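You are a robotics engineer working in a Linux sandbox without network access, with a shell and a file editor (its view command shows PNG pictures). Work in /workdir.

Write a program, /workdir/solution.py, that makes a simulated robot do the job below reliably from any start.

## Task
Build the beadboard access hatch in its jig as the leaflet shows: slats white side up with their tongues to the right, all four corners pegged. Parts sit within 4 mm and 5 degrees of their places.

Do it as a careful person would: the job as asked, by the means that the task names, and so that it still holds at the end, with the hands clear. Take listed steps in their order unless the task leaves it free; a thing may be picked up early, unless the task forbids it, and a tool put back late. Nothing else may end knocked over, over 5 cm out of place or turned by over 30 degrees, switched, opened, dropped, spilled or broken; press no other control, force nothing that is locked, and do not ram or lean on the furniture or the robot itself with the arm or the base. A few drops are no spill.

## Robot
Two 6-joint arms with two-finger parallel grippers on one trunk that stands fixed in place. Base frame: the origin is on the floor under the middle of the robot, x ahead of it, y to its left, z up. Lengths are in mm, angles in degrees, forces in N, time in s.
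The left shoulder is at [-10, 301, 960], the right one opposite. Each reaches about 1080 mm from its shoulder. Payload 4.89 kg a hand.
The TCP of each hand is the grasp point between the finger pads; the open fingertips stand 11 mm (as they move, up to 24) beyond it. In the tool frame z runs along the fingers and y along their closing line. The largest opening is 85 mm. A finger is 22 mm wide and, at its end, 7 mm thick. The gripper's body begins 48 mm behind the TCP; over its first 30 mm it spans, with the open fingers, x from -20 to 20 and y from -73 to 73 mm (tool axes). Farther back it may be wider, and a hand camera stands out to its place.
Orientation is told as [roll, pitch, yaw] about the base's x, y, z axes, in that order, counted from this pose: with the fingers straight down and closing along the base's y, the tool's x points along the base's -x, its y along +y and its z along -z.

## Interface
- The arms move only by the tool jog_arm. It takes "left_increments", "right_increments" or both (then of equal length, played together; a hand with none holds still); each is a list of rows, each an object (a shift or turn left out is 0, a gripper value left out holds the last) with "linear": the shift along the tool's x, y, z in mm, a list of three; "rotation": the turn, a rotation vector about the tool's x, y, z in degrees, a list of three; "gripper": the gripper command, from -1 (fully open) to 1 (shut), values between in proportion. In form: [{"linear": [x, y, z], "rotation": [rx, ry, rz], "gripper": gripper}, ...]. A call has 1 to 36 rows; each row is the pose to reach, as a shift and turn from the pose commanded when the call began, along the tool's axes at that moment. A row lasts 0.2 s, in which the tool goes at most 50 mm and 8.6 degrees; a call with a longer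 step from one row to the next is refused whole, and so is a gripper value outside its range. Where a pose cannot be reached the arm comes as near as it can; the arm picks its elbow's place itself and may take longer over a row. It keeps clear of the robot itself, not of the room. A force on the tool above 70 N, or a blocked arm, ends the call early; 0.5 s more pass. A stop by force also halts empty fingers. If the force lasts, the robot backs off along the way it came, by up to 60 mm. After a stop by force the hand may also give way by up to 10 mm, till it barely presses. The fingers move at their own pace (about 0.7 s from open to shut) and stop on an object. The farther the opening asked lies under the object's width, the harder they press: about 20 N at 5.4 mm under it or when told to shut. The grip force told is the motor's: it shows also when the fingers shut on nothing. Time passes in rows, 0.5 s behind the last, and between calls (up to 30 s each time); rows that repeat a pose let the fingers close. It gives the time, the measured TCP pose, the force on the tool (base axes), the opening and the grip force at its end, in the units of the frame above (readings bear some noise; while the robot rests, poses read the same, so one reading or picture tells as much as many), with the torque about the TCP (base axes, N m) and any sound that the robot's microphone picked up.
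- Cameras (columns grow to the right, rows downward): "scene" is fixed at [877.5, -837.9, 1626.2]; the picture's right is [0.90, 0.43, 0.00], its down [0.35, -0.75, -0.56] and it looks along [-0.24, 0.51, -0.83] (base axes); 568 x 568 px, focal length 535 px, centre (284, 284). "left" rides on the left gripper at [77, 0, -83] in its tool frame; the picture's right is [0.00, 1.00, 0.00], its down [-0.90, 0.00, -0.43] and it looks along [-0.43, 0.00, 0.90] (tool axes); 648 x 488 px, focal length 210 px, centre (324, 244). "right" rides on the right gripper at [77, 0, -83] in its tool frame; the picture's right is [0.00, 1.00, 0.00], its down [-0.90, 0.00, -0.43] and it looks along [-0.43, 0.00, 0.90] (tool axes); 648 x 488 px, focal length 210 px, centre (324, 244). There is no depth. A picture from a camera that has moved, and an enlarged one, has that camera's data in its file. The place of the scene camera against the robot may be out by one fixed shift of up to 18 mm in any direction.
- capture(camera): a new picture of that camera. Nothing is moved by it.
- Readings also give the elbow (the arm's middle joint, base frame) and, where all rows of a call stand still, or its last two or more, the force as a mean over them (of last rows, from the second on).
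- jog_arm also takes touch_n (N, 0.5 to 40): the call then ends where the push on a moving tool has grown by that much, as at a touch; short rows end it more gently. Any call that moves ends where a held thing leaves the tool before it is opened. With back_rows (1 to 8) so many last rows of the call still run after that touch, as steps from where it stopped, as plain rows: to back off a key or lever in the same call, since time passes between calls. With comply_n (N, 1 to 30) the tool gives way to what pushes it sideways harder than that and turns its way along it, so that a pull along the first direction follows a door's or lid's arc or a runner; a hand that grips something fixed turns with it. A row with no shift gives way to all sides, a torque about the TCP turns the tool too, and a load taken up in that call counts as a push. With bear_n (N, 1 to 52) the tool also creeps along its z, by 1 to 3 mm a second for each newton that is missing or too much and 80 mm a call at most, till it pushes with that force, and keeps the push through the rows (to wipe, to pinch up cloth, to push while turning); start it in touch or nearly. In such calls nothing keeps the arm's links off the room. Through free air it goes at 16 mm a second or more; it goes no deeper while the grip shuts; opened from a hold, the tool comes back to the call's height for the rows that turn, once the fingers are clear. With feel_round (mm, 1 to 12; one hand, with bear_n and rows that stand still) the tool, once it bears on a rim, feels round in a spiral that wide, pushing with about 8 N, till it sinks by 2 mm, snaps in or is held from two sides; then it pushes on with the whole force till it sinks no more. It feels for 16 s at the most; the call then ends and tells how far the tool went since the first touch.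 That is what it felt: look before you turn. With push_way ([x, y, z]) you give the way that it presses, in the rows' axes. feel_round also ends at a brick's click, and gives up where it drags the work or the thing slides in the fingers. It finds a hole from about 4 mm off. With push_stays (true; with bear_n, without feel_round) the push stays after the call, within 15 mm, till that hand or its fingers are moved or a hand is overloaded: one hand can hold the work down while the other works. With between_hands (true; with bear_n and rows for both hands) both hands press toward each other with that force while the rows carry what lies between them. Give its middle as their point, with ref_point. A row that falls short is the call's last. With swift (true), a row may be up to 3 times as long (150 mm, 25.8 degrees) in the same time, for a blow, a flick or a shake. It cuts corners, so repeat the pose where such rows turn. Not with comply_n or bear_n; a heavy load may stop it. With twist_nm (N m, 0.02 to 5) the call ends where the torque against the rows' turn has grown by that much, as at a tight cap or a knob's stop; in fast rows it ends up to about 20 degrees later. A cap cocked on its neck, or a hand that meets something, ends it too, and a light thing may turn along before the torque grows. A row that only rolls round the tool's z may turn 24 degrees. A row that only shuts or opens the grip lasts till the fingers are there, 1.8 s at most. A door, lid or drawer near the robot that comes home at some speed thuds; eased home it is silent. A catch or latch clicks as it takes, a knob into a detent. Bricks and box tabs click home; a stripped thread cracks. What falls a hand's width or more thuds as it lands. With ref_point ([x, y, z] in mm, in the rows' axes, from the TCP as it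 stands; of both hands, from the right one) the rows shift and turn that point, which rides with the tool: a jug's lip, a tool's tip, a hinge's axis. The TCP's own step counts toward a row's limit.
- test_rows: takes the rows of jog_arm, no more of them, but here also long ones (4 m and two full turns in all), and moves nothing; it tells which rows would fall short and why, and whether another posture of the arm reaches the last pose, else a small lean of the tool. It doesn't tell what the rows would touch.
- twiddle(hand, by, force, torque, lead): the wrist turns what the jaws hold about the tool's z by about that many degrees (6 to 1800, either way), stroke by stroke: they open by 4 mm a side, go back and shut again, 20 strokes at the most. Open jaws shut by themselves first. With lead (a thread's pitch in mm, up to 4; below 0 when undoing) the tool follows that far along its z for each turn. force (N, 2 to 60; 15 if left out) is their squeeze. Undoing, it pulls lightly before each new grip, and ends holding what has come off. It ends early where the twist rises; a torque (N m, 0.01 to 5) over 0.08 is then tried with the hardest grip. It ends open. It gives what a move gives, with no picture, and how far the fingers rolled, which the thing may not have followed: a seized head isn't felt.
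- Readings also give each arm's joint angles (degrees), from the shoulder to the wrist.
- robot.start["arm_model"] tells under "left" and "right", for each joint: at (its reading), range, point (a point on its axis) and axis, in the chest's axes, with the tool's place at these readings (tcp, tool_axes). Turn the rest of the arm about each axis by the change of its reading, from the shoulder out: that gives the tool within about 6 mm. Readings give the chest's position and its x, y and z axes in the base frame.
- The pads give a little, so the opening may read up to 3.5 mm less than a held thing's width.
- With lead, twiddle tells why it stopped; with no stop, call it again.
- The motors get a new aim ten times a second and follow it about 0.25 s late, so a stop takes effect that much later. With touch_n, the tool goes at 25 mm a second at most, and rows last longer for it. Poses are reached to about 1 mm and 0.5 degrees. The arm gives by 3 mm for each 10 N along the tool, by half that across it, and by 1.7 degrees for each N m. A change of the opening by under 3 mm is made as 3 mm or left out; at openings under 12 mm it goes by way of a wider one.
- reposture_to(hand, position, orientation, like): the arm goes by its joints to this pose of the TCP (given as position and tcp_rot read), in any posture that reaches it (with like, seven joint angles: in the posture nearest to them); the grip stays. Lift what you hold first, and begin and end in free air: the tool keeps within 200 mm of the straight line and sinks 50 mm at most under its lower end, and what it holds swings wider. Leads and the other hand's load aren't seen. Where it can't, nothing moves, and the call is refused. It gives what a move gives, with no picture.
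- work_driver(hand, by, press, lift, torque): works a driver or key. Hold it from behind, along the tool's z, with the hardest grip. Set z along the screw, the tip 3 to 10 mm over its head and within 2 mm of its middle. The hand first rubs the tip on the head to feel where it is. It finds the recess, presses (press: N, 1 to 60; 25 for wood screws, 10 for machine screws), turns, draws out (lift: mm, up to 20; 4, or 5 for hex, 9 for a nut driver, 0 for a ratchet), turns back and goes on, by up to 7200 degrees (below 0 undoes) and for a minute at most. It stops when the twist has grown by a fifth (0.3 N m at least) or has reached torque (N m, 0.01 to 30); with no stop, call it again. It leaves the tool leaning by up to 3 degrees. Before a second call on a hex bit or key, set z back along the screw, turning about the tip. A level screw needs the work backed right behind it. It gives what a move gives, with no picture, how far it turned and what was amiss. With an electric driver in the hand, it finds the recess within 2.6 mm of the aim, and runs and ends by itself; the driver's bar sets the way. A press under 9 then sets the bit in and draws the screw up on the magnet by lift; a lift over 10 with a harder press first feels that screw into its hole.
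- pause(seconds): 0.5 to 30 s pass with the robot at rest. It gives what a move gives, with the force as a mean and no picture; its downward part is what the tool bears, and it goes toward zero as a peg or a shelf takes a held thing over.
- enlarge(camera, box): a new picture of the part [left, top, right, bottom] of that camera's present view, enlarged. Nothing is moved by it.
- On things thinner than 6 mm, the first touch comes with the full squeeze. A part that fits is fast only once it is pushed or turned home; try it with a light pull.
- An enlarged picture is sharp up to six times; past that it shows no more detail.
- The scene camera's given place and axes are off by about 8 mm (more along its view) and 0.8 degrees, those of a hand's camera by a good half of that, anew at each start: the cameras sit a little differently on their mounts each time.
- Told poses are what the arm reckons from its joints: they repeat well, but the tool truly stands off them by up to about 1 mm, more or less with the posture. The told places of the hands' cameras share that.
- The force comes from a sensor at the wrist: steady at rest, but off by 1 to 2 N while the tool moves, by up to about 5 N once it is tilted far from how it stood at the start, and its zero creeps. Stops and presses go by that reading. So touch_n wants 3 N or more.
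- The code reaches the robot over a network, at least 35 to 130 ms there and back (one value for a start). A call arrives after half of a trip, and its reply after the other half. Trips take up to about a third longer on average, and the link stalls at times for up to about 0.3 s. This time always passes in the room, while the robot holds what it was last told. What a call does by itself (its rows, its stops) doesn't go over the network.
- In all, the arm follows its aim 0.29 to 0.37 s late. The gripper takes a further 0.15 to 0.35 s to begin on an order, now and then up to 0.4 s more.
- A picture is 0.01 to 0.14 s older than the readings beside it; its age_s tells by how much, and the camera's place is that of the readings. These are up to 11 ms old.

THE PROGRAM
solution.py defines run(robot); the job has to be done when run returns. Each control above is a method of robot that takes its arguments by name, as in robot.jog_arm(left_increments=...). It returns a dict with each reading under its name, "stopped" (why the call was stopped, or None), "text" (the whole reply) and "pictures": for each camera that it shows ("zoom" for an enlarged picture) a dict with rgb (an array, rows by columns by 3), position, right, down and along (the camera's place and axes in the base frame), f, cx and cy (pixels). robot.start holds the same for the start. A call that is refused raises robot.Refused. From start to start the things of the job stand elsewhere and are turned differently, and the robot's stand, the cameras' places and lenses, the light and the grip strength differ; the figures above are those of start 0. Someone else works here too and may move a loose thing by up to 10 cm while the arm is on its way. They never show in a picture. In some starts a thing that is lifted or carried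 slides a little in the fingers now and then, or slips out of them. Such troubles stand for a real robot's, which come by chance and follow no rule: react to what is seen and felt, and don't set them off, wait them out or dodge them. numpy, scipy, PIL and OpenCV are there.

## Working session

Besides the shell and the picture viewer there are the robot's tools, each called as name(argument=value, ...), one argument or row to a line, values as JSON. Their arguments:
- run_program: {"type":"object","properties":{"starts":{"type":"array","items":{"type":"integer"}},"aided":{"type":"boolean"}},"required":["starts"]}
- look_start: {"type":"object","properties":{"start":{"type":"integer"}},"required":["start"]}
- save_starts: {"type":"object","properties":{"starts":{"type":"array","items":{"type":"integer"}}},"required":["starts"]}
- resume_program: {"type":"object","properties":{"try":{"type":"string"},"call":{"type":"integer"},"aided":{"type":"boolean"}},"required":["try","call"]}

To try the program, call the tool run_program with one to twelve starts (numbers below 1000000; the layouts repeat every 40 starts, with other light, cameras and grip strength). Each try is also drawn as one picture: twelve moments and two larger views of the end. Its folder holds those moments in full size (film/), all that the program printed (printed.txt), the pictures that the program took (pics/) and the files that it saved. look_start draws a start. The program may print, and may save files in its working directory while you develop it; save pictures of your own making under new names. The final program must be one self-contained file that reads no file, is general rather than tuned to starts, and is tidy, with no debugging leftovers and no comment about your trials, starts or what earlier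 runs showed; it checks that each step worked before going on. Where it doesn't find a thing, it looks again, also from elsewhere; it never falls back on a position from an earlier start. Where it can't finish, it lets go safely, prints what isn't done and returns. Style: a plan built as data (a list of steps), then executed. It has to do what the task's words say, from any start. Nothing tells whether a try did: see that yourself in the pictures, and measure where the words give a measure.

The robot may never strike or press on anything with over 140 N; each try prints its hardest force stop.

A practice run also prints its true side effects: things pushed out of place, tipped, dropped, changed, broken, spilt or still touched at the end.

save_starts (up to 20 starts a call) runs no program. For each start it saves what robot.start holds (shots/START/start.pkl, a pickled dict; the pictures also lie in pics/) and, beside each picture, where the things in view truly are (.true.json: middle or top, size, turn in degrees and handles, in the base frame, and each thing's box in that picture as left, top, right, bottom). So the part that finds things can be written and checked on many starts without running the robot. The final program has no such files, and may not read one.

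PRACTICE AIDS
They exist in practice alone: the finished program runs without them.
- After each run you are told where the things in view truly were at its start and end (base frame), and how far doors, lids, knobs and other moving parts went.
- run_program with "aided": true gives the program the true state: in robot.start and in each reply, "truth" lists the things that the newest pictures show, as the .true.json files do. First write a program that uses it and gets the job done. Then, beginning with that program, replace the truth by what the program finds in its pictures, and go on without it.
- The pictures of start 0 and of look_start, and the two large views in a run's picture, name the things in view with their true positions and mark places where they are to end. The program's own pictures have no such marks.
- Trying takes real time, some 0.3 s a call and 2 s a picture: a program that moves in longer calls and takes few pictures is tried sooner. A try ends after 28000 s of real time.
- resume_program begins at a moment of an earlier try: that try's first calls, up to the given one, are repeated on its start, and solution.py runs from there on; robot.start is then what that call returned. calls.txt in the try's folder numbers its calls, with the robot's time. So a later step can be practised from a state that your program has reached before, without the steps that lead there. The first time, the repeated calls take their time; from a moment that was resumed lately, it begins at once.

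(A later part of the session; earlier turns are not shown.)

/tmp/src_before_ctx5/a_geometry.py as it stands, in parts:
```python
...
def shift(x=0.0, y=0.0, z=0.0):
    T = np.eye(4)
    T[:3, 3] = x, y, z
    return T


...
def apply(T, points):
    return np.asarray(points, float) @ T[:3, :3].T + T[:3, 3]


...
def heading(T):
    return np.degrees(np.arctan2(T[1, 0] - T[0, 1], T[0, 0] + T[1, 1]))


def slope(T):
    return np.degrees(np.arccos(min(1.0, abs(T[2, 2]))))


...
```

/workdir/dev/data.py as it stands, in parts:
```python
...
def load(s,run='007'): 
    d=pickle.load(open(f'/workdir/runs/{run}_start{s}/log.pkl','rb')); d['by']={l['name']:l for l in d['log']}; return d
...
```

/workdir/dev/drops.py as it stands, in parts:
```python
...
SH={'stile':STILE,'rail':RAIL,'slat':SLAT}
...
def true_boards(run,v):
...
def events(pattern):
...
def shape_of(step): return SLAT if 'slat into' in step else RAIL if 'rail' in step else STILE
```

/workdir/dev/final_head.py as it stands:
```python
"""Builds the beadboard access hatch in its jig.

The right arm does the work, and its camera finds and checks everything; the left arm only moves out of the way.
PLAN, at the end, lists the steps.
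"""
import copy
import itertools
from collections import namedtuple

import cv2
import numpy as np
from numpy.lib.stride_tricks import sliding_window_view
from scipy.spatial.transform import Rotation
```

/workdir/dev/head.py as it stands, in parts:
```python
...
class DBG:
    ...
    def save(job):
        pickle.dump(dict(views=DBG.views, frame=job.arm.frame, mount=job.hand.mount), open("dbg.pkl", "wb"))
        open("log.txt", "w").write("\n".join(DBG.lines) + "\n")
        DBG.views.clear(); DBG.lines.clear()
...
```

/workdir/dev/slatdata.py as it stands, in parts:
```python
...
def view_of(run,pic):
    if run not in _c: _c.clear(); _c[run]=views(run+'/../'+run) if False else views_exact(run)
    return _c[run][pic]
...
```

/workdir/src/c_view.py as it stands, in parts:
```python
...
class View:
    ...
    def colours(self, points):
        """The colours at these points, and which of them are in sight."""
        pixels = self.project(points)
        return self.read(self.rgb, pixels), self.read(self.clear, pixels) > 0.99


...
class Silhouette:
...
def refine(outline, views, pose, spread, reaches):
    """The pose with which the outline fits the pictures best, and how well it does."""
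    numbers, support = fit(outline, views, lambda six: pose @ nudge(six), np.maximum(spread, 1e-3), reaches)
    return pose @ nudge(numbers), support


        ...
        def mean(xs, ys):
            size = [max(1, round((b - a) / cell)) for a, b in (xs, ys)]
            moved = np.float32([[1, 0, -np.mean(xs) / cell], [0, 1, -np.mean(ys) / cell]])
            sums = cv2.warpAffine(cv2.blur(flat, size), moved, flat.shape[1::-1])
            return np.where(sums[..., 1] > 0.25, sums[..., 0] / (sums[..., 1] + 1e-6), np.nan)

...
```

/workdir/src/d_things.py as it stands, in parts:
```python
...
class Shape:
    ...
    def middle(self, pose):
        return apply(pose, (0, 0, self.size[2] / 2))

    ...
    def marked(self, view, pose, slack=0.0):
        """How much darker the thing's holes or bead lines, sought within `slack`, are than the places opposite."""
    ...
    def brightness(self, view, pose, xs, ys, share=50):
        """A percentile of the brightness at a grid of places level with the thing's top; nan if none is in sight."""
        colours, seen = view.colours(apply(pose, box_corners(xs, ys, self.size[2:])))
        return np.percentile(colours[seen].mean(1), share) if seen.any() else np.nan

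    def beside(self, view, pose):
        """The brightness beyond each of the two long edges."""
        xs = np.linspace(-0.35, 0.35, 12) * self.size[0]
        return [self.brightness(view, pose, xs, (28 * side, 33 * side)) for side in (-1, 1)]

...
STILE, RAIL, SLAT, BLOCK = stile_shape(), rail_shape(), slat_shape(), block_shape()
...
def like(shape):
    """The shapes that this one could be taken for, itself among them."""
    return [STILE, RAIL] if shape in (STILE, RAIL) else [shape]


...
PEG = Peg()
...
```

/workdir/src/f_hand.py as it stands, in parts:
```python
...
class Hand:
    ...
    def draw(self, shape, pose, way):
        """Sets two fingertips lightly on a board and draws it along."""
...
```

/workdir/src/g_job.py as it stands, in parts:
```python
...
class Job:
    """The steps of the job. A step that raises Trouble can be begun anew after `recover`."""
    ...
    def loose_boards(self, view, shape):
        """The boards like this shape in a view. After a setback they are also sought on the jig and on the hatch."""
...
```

```bash
cd /workdir/dev; cat slatdata.py head.py mk.py; cat > t_drop2.py <<'EOF'
from drops import *
import sys, multiprocessing as mp
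BLOCKPOSE=shift(125,-174,-12)
def work(cases):
  out=[]
  for run,pic,step,l,drop in cases:
    v=view_of(run,pic); shape=shape_of(step)
    j=Job.__new__(Job); j.built={k:(SH.get(n,PEG),p) for k,(n,p) in enumerate(v.built)}; j.setbacks=1; j.blocks=[(BLOCK,BLOCKPOSE)]
    T=[b for b in true_boards(run,v) if b[0] in like(shape)]
    for s,pose in j.loose_boards(v,shape):
        c=s.middle(pose)
        good=any(s is b[0] and np.linalg.norm(c-b[1])<12 and abs((heading(pose)-b[2]+90)%180-90)<6 for b in T)
        out.append((run,pic,s.name,pose,good))
  return out
if __name__=='__main__':
    E=[e for e in events(sys.argv[1]) if e[4] and e[3].startswith('  seen')]
    runs=sorted({e[0] for e in E})
    with mp.Pool(2) as p: R=sum(p.map(work,[[e for e in E if e[0]==r] for r in runs],1),[])
    pickle.dump(R,open('/tmp/readings.pkl','wb'))
EOF
export OMP_NUM_THREADS=1 OPENBLAS_NUM_THREADS=1; time python3 t_drop2.py 018 > /dev/null
```

```text
from env import *
import re,glob
def cases(kind='slat'):
    "survey and hover views with their logged results"
    out=[]
    for d in sorted(glob.glob('/workdir/runs/01[3-9]_start*')+glob.glob('/workdir/runs/02*_start*')):
        try: L=open(d+'/log.txt').read().splitlines()
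        except: continue
        run=d.split('/')[-1]; pic=None; step=''
        for l in L:
            if l.startswith('=='): step=l
            m=re.match(r'\s+\[pic (\d+)\]',l)
            if m: pic=int(m.group(1))
            if ('slat' in step)==(kind=='slat') and 'peg' not in step:
                if l.startswith('  seen'): out.append((run,pic,'survey',step,l))
                if l.startswith('  hover'): out.append((run,pic,'hover',step,l))
    return out
_c={}
def view_of(run,pic):
    if run not in _c: _c.clear(); _c[run]=views(run+'/../'+run) if False else views_exact(run)
    return _c[run][pic]
def views_exact(run):
    d=pickle.load(open(f'/workdir/runs/{run}/dbg.pkl','rb')); out=[]
    for e in d['views']:
        v=View.__new__(View); v.__dict__.update(e); v.rgb=v.rgb.astype(np.float32); v.light=v.rgb**GAMMA; v.clear=v.clear.astype(np.float32); out.append(v)
    return out
import copy
import itertools
from collections import namedtuple
import pickle
import cv2
import numpy as np
from numpy.lib.stride_tricks import sliding_window_view
from scipy.spatial.transform import Rotation
np.set_printoptions(precision=2, suppress=True, linewidth=200)
class DBG:
    views, lines = [], []
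    def view(v):
        DBG.views.append(dict(rgb=v.rgb.astype(np.uint8), f=v.f, centre=v.centre, told=v.told, tool=v.tool, camera=v.camera, clear=v.clear.astype(np.uint8)))
        log("   [pic %d]" % (len(DBG.views) - 1))
    def save(job):
        pickle.dump(dict(views=DBG.views, frame=job.arm.frame, mount=job.hand.mount), open("dbg.pkl", "wb"))
        open("log.txt", "w").write("\n".join(DBG.lines) + "\n")
        DBG.views.clear(); DBG.lines.clear()
def log(*a): DBG.lines.append(" ".join("%.2f" % x if isinstance(x, float) else str(x) for x in a))
def six(T): return np.r_[T[:3, 3], rotation_of(T)]
import sys,glob,re,ast
mode=sys.argv[1] if len(sys.argv)>1 else ''
src="\n\n".join(open(f).read() for f in sorted(glob.glob('/workdir/src/[a-z]_*.py')))
if mode=='final':
    src="".join(l for l in src.splitlines(True) if not re.match(r'\s*(log\(|DBG\.)',l))
    out=open('/workdir/dev/final_head.py').read()+"\n"+src
else:
    out=open('/workdir/dev/head.py').read()+"\n\n"+src
    if mode.startswith('inject'): out+="\nINJECT_PEGS = %s\n"%(mode=='injectpegs')+open('/workdir/dev/inject.py').read()
ast.parse(out); open('/workdir/solution.py','w').write(out); print(len(out.splitlines()),'lines')
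real	6m25.857s
user	11m24.025s
sys	0m6.094s
```

```bash
cd /workdir/dev; cat > /tmp/a.py <<'EOF'
from drops import *
R=pickle.load(open('/tmp/readings.pkl','rb'))
ims=[]
for run,pic,name,pose,good in R:
    if name=='slat' and good: continue
    v=view_of(run,pic); s=SH[name]
    sup=[refine(o,[v],pose,(0.01,)*6,(2,))[1] for o in filter(None,(s.outline,s.silhouette))]
    half=s.size[0]/2
    face=s.brightness(v,pose,np.linspace(-.7,.7,12)*half,(-4,4,12),15)
    marks=s.marked(v,pose,2.0)/s.clear_mark
    pts=apply(pose,s.outline.choices[:,0]); vis=v.colours(pts)[1].mean()
    if not good or marks<1 or max(sup)<0.8: print(run,pic,name,'GOOD' if good else 'bad ',pose[:3,3].round(),round(slope(pose)),'sup',np.array(sup),'marks %.2f'%marks,'vis %.2f'%vis,'face/side %.2f'%(face/np.fmin(*s.beside(v,pose))))
    if not good: ims.append(draw(v,[(s.silhouette or s.outline,pose)],1,False))
save(ims[:12],3); save(ims[12:],3,'/tmp/m2.png')
EOF
PYTHONPATH=. python3 /tmp/a.py
```

```text
Traceback (most recent call last):
  File "/tmp/a.py", line 1, in <module>
    from drops import *
  File "/workdir/dev/drops.py", line 1, in <module>
    from slatdata import *
  File "/workdir/dev/slatdata.py", line 1, in <module>
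    from env import *
  File "/workdir/dev/env.py", line 3, in <module>
    for f in ['/workdir/dev/head.py']+sorted(glob.glob('/workdir/src/[a-z]_*.py')): exec(compile(open(f).read(),f,'exec'))
                                                                                    ~~~~^^^^^^^^^^^^^^^^^^^^^^^^^^^^^^^^^^
  File "/workdir/dev/head.py", line 5, in <module>
    import cv2
ModuleNotFoundError: No module named 'cv2'
```

View /tmp/m.png

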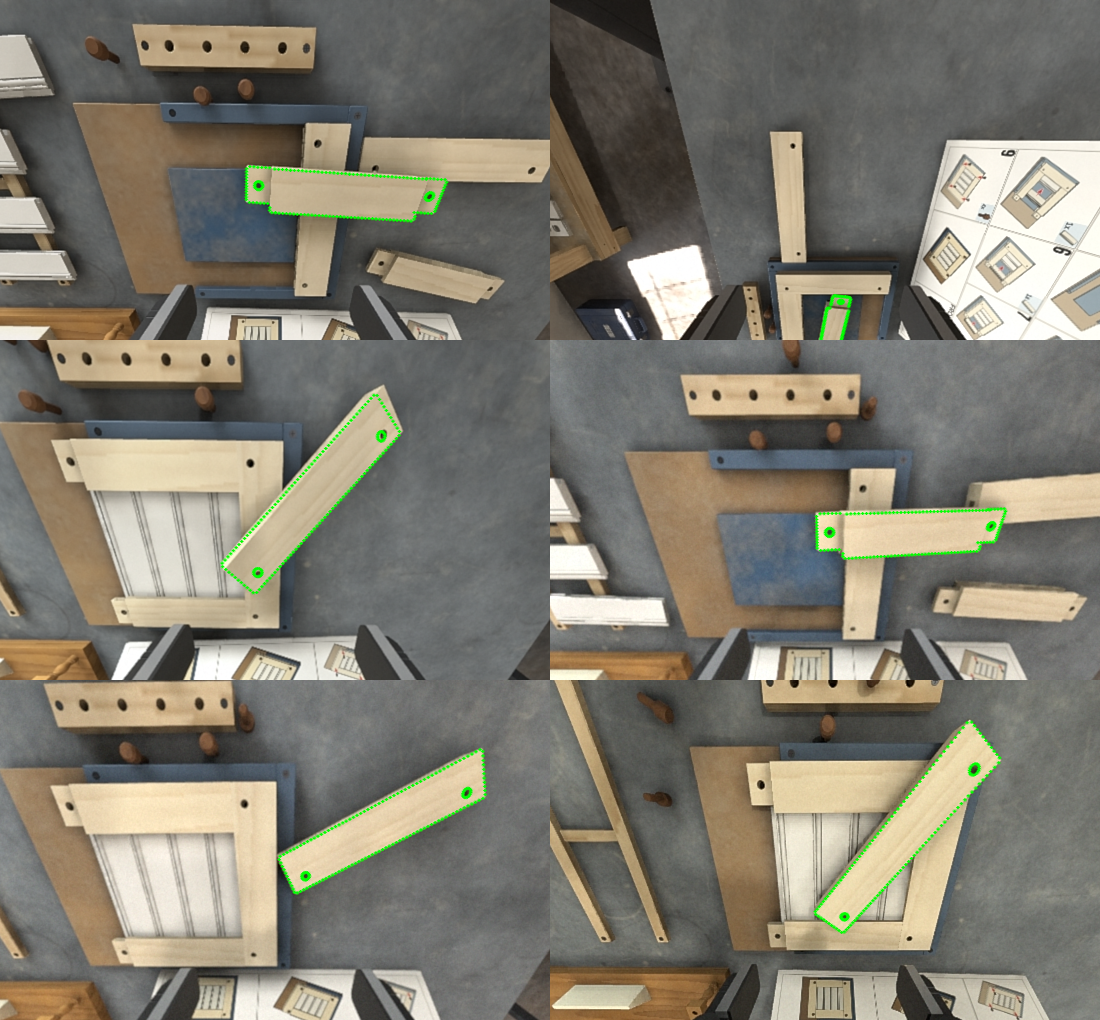

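```bash
cd /workdir/dev; cp /tmp/a.py a_tmp.py; python3 a_tmp.py
```

```text
018_start18 18 stile GOOD [-130.  -76.  -11.] 0 sup [0.8  0.71] marks 1.85 vis 1.00 face/side 2.21
018_start18 27 rail bad  [140.  -2.  21.] 2 sup [0.84 0.67] marks 1.45 vis 1.00 face/side 3.24
018_start18 45 slat bad  [488. -62.  11.] 1 sup [0.61] marks 2.43 vis 0.80 face/side 1.61
018_start18 84 stile bad  [217.  -6.  11.] 2 sup [0.84 0.69] marks 0.77 vis 1.00 face/side 1.92
018_start19 8 stile bad  [  69. -248.   36.] 16 sup [0.07 0.8 ] marks 1.51 vis 0.42 face/side 1.07
018_start19 54 stile bad  [ -44. -178.   36.] 72 sup [0.33 0.76] marks 1.21 vis 0.88 face/side 2.17
018_start19 54 stile bad  [471. -79.  -9.] 2 sup [0.79 0.68] marks 0.43 vis 0.65 face/side 2.99
018_start19 71 slat bad  [401.  31.  -1.] 12 sup [0.84] marks 0.34 vis 0.76 face/side 1.81
018_start19 73 slat bad  [ 575. -252.   21.] 6 sup [0.62] marks 1.10 vis 0.77 face/side 2.42
018_start20 16 rail bad  [-195.  -78.  -13.] 2 sup [0.63 0.82] marks 0.57 vis 0.77 face/side 2.44
018_start22 16 stile bad  [ 418. -164.  -24.] 18 sup [0.34 0.74] marks 1.45 vis 0.69 face/side 2.09
018_start22 16 stile bad  [450. -74.  -6.] 15 sup [0.66 0.38] marks 0.94 vis 0.73 face/side 2.35
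018_start23 20 stile bad  [-143.  -89.   10.] 16 sup [0.69 0.36] marks 0.95 vis 0.73 face/side 2.28
018_start24 16 rail bad  [-155.   71.   -3.] 3 sup [0.89 0.52] marks 1.44 vis 1.00 face/side 1.98
018_start24 16 stile bad  [ 411. -172.  -10.] 33 sup [0.71 0.59] marks 1.53 vis 0.66 face/side 2.13
018_start24 16 stile bad  [470. -79.  -7.] 2 sup [0.76 0.68] marks 0.58 vis 0.69 face/side 2.25
018_start24 24 rail bad  [-83.  -1.  23.] 89 sup [0.56 0.8 ] marks 1.03 vis 1.00 face/side 2.54
018_start26 21 rail bad  [-172.  -97.   46.] 75 sup [0.32 0.78] marks 1.20 vis 0.73 face/side 2.33
018_start26 30 stile bad  [407.  80. -11.] 18 sup [0.4  0.72] marks 1.42 vis 0.71 face/side 2.83
018_start26 30 stile bad  [390.  79.  26.] 84 sup [0.34 0.71] marks 1.44 vis 0.65 face/side 2.62
018_start26 76 stile bad  [232. -12.  12.] 0 sup [0.48 0.58] marks 0.11 vis 1.00 face/side 1.10
018_start28 18 stile bad  [454. -78. -12.] 0 sup [0.3  0.63] marks 1.09 vis 0.81 face/side 1.67
018_start28 27 rail bad  [454.  76.  -9.] 1 sup [0.56 0.69] marks 0.76 vis 0.73 face/side 3.94
018_start28 35 slat bad  [442.  63.  10.] 5 sup [0.92] marks 0.56 vis 0.86 face/side 5.02
```

View /tmp/m.png

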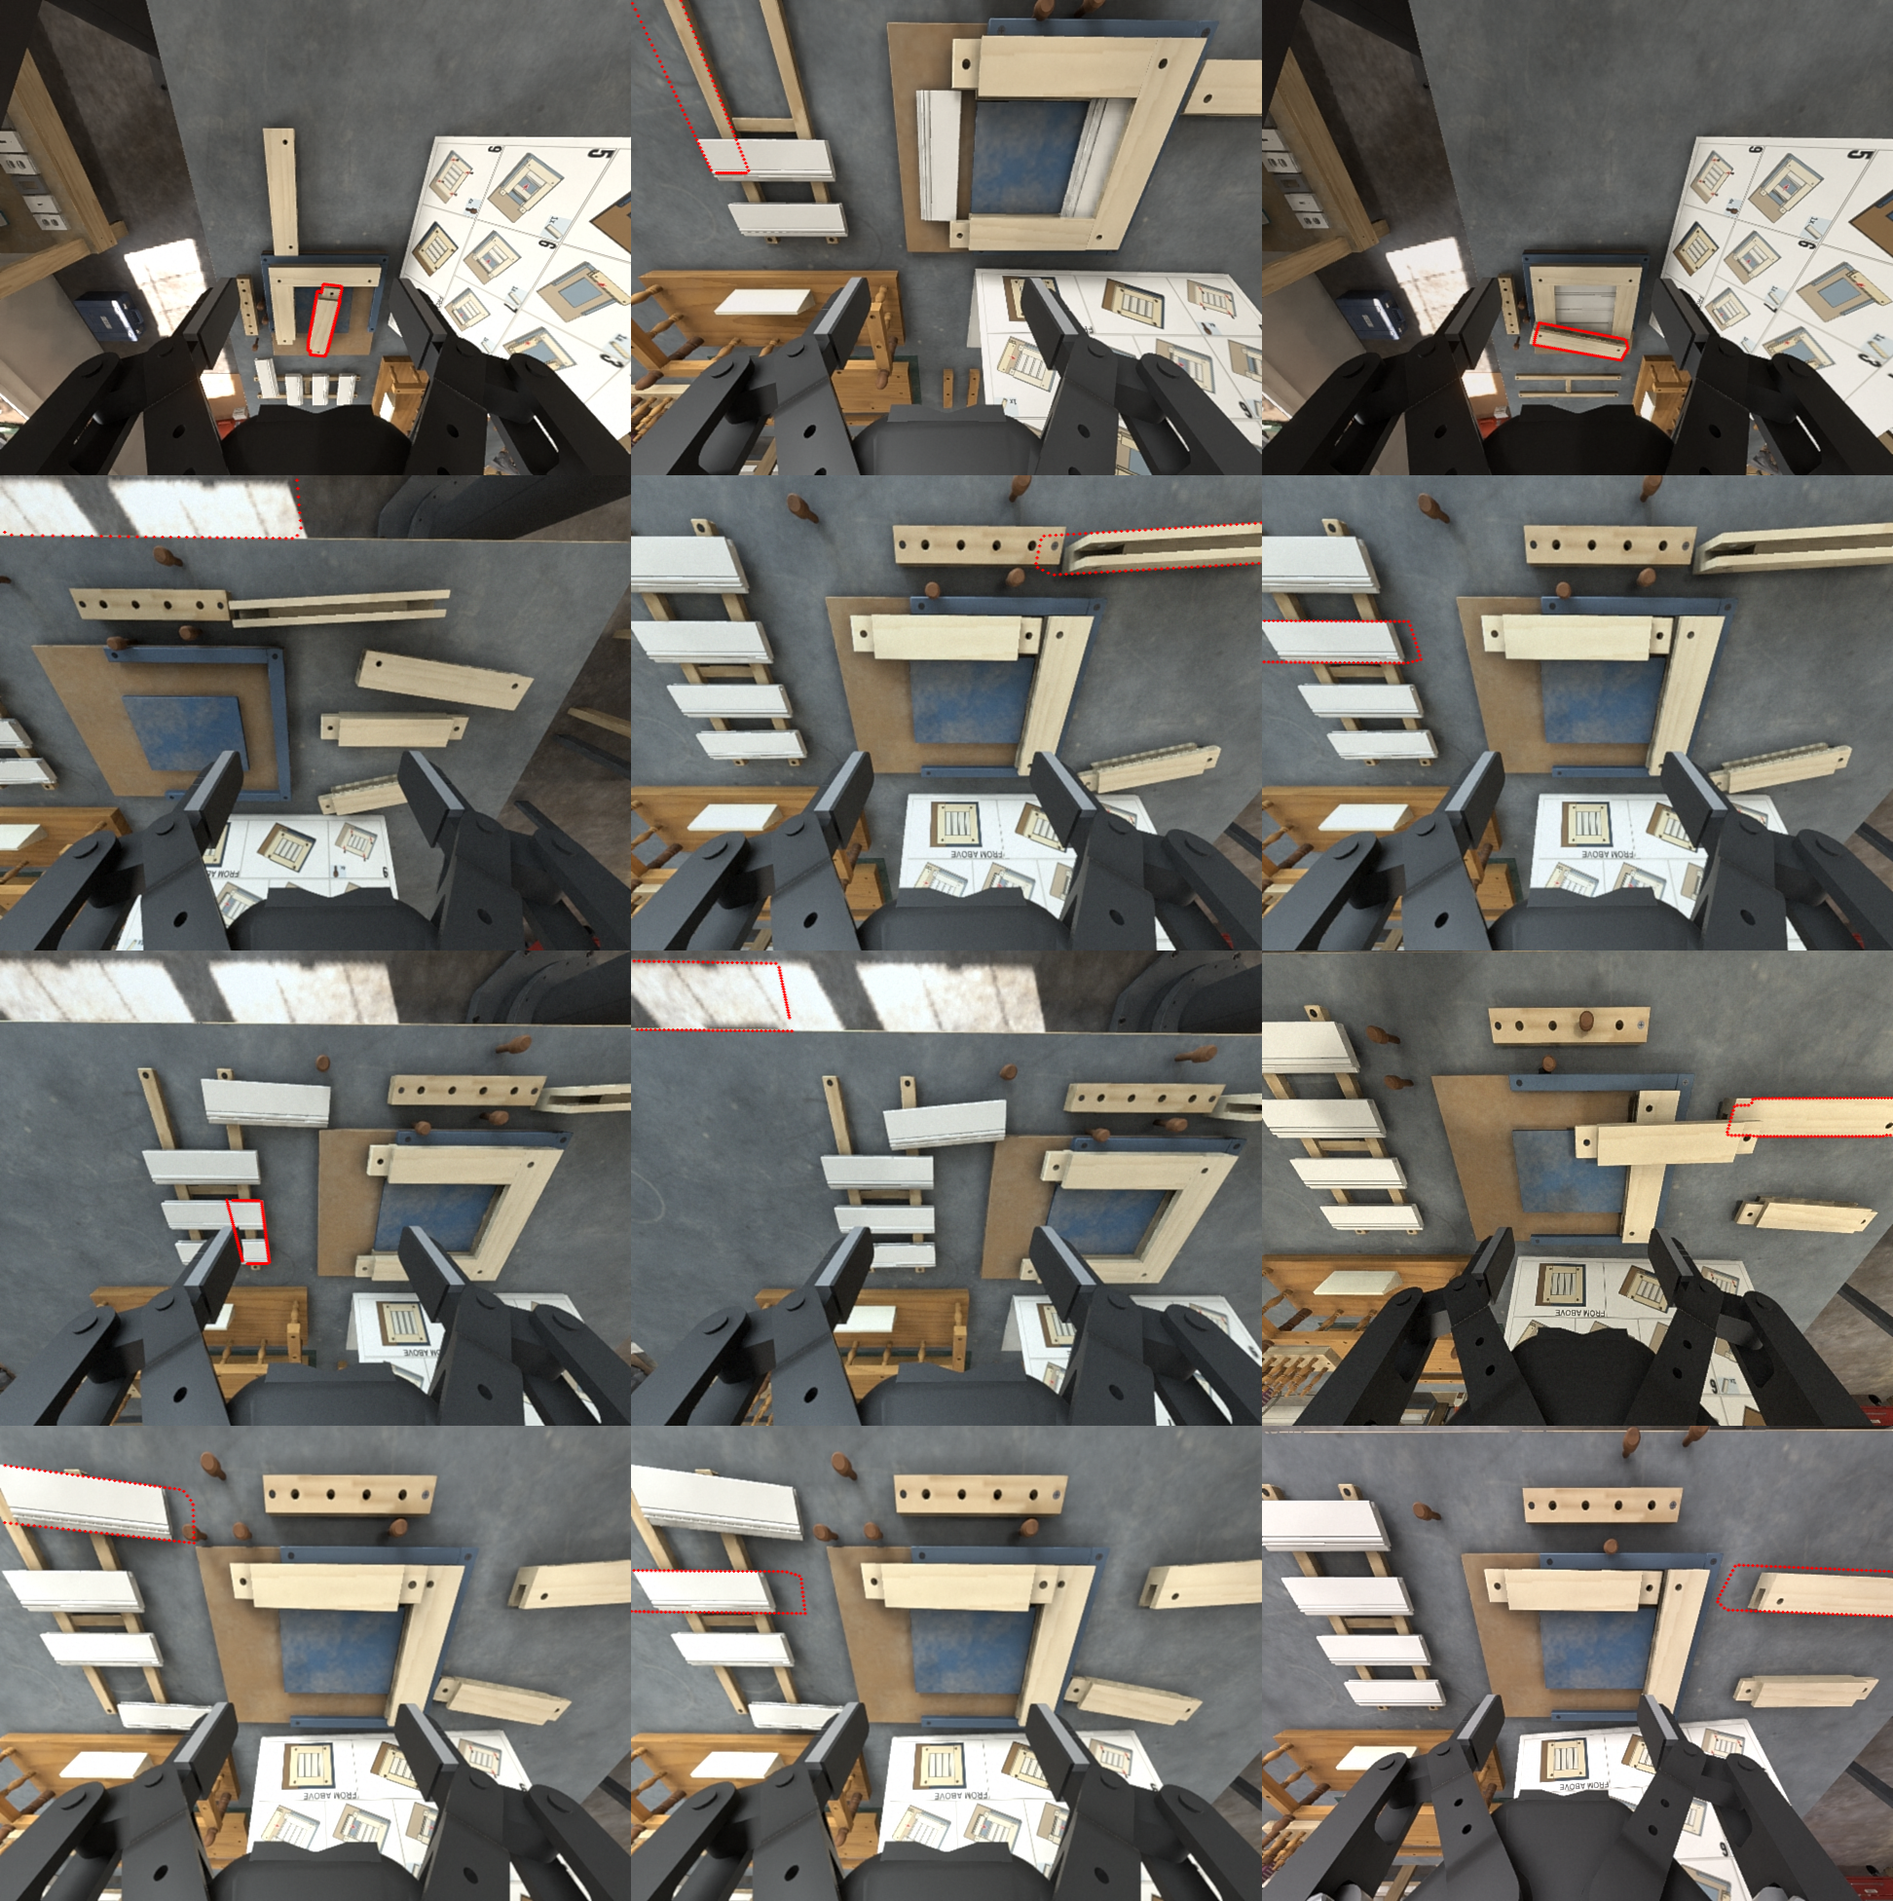

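```bash
cd /workdir; cat dev/l.sh; for s in 28 22 23; do echo "#### $s"; awk '/^==/{h=$0; buf=""} {buf=buf"\n"$0} END{print buf}' runs/018_start$s/log.txt | grep -v 'shows\|\[pic' | cut -c1-210 | head -32; done
```

```text
#!/bin/bash
# dev/l.sh RUN [grep pattern]
for d in /workdir/runs/$1*; do echo "#### $(basename $d)"; grep -v '\[pic' $d/log.txt | grep -E "${2:-.}" | cut -c1-${W:-190}; done
#### 28

== slide the first slat into the grooves
  seen [('slat', 450.0, -78.0, -0.0, 180, 1), ('slat', 393.0, -175.0, -2.0, 178, 4), ('slat', 449.0, -1.0, 1.0, -180, 1), ('slat', 449.0, 75.0, -0.0, -180, 2)]
  hover slat [-0.58  0.51 -0.92  0.    3.36  1.71] z -2.5 slope 7.7 0.99 1.24 3.90 (0, 0, 9) [ 393.04 -174.77   -1.61   -6.62    1.33  178.34]
  grip 47.30 33.60 [ 0.49  0.44 -0.08] [-0.22 -0.12  0.02  0.19  0.    0.05]
  in hand [ 0.87 -0.35 -1.55 -0.48 -0.07 -0.06] 0.87 gap 47.30
  INJECTED drop at [ 283.96 -131.32   48.32    0.28    0.94  157.68]
  TROUBLE injected drop [ 274.09 -102.68  101.08] 35.30
  seen [('slat', 447.0, -79.0, 2.0, -180, 2), ('slat', 289.0, -138.0, -4.0, -166, 21), ('slat', 449.0, -2.0, -1.0, -180, 1), ('slat', 442.0, 63.0, 10.0, -178, 5)]
  hover slat [ 0.6  -0.07 -0.62 -1.15 -0.22 -0.06] z -5.0 slope 22.1 1.00 1.25 1.86 (0, -30, 9) [ 289.29 -138.09   -4.41   -3.74   30.21 -163.69]
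  grip 35.60 0.20 [ 0.18 -0.07  5.28] [ 0.1  -1.04 -2.39  0.1   0.39 -0.16]
  TROUBLE the fingers did not get the slat [ 318.58 -133.29   33.58] 56.30
  seen [('slat', 448.0, -78.0, 1.0, -180, 1), ('slat', 289.0, -133.0, -2.0, -169, 26), ('slat', 448.0, -3.0, 1.0, -179, 2), ('slat', 456.0, 74.0, -1.0, -174, 8)]
  hover slat [ 0.69  0.96 -0.98 -0.7   0.22  0.13] z -3.2 slope 26.6 1.00 1.25 2.04 (0, -30, 9) [ 289.36 -132.58   -1.95   -4.38   37.75 -164.63]
  met 4.94 stopped in row 13 (right hand): the force on the tool changed by as much as was asked; the commanded pose now lies on the row's line, as far along as the tool got
  drawing 20 0 [-4.23 21.04] 1.31 [0.07 2.76 2.7 ]
    pressed 1.21 [-0.    2.12  4.8 ]
    drawn [-3.83 20.15  3.51] [ 0.   -1.98 11.1 ] None
  TROUBLE the fingers met something beside the slat [ 284.56 -113.57   67.98] 46.50
  seen [('slat', 286.0, -119.0, -1.0, -169, 1), ('slat', 449.0, -2.0, -1.0, -180, 1), ('slat', 448.0, -79.0, 1.0, -180, 1), ('slat', 438.0, 58.0, 18.0, -177, 7)]
  hover slat [-0.01 -0.05  0.43  1.26  0.12  0.05] z -0.1 slope 0.7 0.96 1.21 3.21 (0, 0, 9) [ 286.49 -118.79   -0.51    0.26    1.   -168.62]
  grip 47.30 33.70 [ 0.38 -0.49  1.07] [ 0.38 -0.15 -0.46 -0.    0.1   0.  ]
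  in hand [-0.1  -0.27 -0.65 -0.07  0.1  -0.05] 0.90 gap 47.30
  in hand [ 0.04 -0.57 -0.2   0.01 -0.24 -0.09] 1.00 gap 47.30
  lowered [-0.33 -0.32 11.25] -0.32 [0.21 0.35 1.9 ] [-0.12  0.06  0.  ]
  in hand [-2.25 -0.08  1.57 -0.19  9.59  0.55] 0.93 gap 47.30
  caught [-0.26 -2.56 12.84] pitch -9.90
  lowered [ 1.07 -0.45 20.31] -0.12 [0.42 0.85 2.1 ] [-0.25  0.06  0.01]
  in hand [-0.6  -0.03  0.32 -0.11  2.33  0.05] 1.00 gap 47.30
  caught [ 1.1  -1.05 20.63] pitch -2.38
  lowered [ 0.4  -0.05 20.3 ] 0.04 [0.35 1.34 1.4 ] [-0.16  0.06  0.01]
  in hand [-0.62 -0.03  0.31  0.17  2.07 -0.06] 1.00 gap 47.30
#### 22

== slide the right stile onto the tenons
  seen [('stile', -201.0, -94.0, -12.0, -176, 2)]
  hover stile [ 0.95 -0.24 -0.69 -1.24 -0.16 -0.02] z -12.4 slope 0.4 1.00 1.25 3.90 (180, 0, 9) [-201.41  -93.96  -11.69    0.26   -2.52 -175.91]
  grip 45.10 38.60 [1.7  0.8  1.45] [ 0.21 -0.35 -0.13  0.    0.   -0.09]
  in hand [0.16 0.17 0.22 0.08 0.06 0.04] 1.00 gap 45.10
  INJECTED drop at [ -77.    -68.2    41.1     0.07   -0.06 -152.53]
  TROUBLE injected drop [  6.65 -51.98 105.58] 33.20
  seen []
  seen [('rail', 106.0, -83.0, 12.0, -180, 4)]
  seen []
  seen []
  seen []
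  seen [('stile', -25.0, -62.0, 38.0, -132, 12)]
  hover None [ 0.  0. -0. -0. -0.  0.] z 37.6 slope 11.7 3.90 (180, 0, 9) [ -24.55  -62.08   37.62   12.3     8.22 -131.59]
  TROUBLE the stile is not where it was seen [-28.96 -67.65 122.88] 56.80
  seen []
  seen [('stile', 253.0, 14.0, -11.0, -92, 16), ('rail', 106.0, -83.0, 12.0, -180, 3)]
  hover None [ 0. -0. -0. -0.  0.  0.] z -11.0 slope 15.9 -2.53 (180, 30, 9) [253.35  13.53 -11.    10.51 -14.28 -91.77]
  TROUBLE the stile is not where it was seen [248.79 -15.68  70.38] 57.20
  seen []
  seen [('rail', 106.0, -83.0, 12.0, -180, 4)]
  seen []
  seen []
  seen []
  seen []
  TROUBLE no loose stile was found [120.03 -40.35 260.28] 84.70
  seen []
  seen [('rail', 106.0, -83.0, 12.0, -180, 4)]
  seen []
  seen []
  seen []
#### 23

== slide the fourth slat into the grooves
  seen [('slat', 450.0, 75.0, -1.0, -180, 2)]
  drawing 40 0 (0, -180) -1.65 [-0.85 -1.13  1.2 ]
    pressed -1.65 [-0.5  -1.34  3.4 ]
    drawn [   0.35 -179.37   -1.75] [-0.78  0.64  4.7 ] None
  seen [('slat', 444.0, -87.0, -1.0, -148, 2)]
  hover slat [-0.72  0.01 -0.1  -1.56  1.49  0.32] z -1.4 slope 0.6 1.00 1.25 3.90 (0, 0, 9) [ 444.11  -86.94   -1.28   -0.54   -2.68 -147.95]
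  grip 47.20 38.70 [-1.   -0.14  0.87] [-0.61  0.08  0.12  0.1  -0.1   0.24]
  in hand [ 0.39  0.23 -0.45 -0.    0.17 -0.07] 0.87 gap 47.20
  INJECTED drop at [ 300.33  -86.64   41.98    0.38   -0.02 -147.52]
  TROUBLE injected drop [292.37 -76.4   95.18] 34.90
  seen [('slat', 312.0, -89.0, -3.0, -138, 6)]
  hover slat [-0.21 -0.33  0.31 -2.64 -0.16  0.  ] z -2.3 slope 6.8 1.00 1.25 2.90 (0, -30, 9) [ 311.64  -89.02   -2.54   -7.25   -1.28 -138.31]
  grip 35.30 0.00 [-1.08  0.11  0.32] [-10.14 -10.98 -25.79  -0.63   1.43   3.09]
  TROUBLE the fingers did not get the slat [323.01 -64.5   67.78] 56.50
  seen [('slat', 312.0, -89.0, -2.0, -138, 6), ('slat', 88.0, 83.0, 22.0, -176, 6)]
  hover slat [-0.46 -1.02  0.07 -2.76  0.1   0.03] z -2.1 slope 6.9 1.00 1.25 2.90 (0, -30, 9) [ 311.87  -89.3    -2.13   -7.53   -1.37 -138.3 ]
  grip 35.30 0.20 [-0.74 -0.45  0.14] [ -9.93 -11.18 -25.69  -0.63   1.7    3.22]
  TROUBLE the fingers did not get the slat [322.87 -63.79  68.58] 56.50
  seen [('slat', 312.0, -89.0, -2.0, -138, 6), ('slat', 88.0, 83.0, 22.0, -176, 6)]
  hover None [0. 0. 0. 0. 0. 0.] z 22.4 slope 6.2 2.79 (0, 30, 9) [  88.4    82.89   22.4    -9.1    -2.65 -175.43]
  TROUBLE the slat is not where it was seen [ 61.1   80.36 100.58] 59.20
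  seen [('slat', 312.0, -89.0, -2.0, -138, 6)]
  hover slat [-0.21 -0.66  0.   -2.7   0.15 -0.08] z -2.3 slope 6.9 1.00 1.25 2.90 (0, -30, 9) [ 311.85  -89.25   -2.34   -7.61   -1.27 -138.26]
  grip 35.30 0.00 [-0.74 -0.27  0.  ] [-10.18 -10.89 -26.03  -0.53   1.39   3.14]
  TROUBLE the fingers did not get the slat [323.08 -64.15  68.08] 56.50
  seen [('slat', 312.0, -89.0, -2.0, -138, 6), ('slat', 83.0, 83.0, 23.0, -179, 1)]
  hover None [-0.  0.  0. -0. -0.  0.] z 23.2 slope 1.2 2.87 (0, 0, 9) [  82.69   82.57   23.23   -0.42   -1.76 -179.27]
  TROUBLE the slat is not where it was seen [82.96 82.09 97.88] 59.20
  seen [('slat', 312.0, -89.0, -3.0, -138, 6), ('slat', 88.0, 82.0, 22.0, -175, 6)]
  hover slat [-0.06 -0.97  0.89 -2.76 -0.08 -0.08] z -1.7 slope 6.9 1.00 1.25 2.90 (0, -30, 9) [ 311.86  -89.02   -2.56   -7.3    -1.33 -138.23]
```

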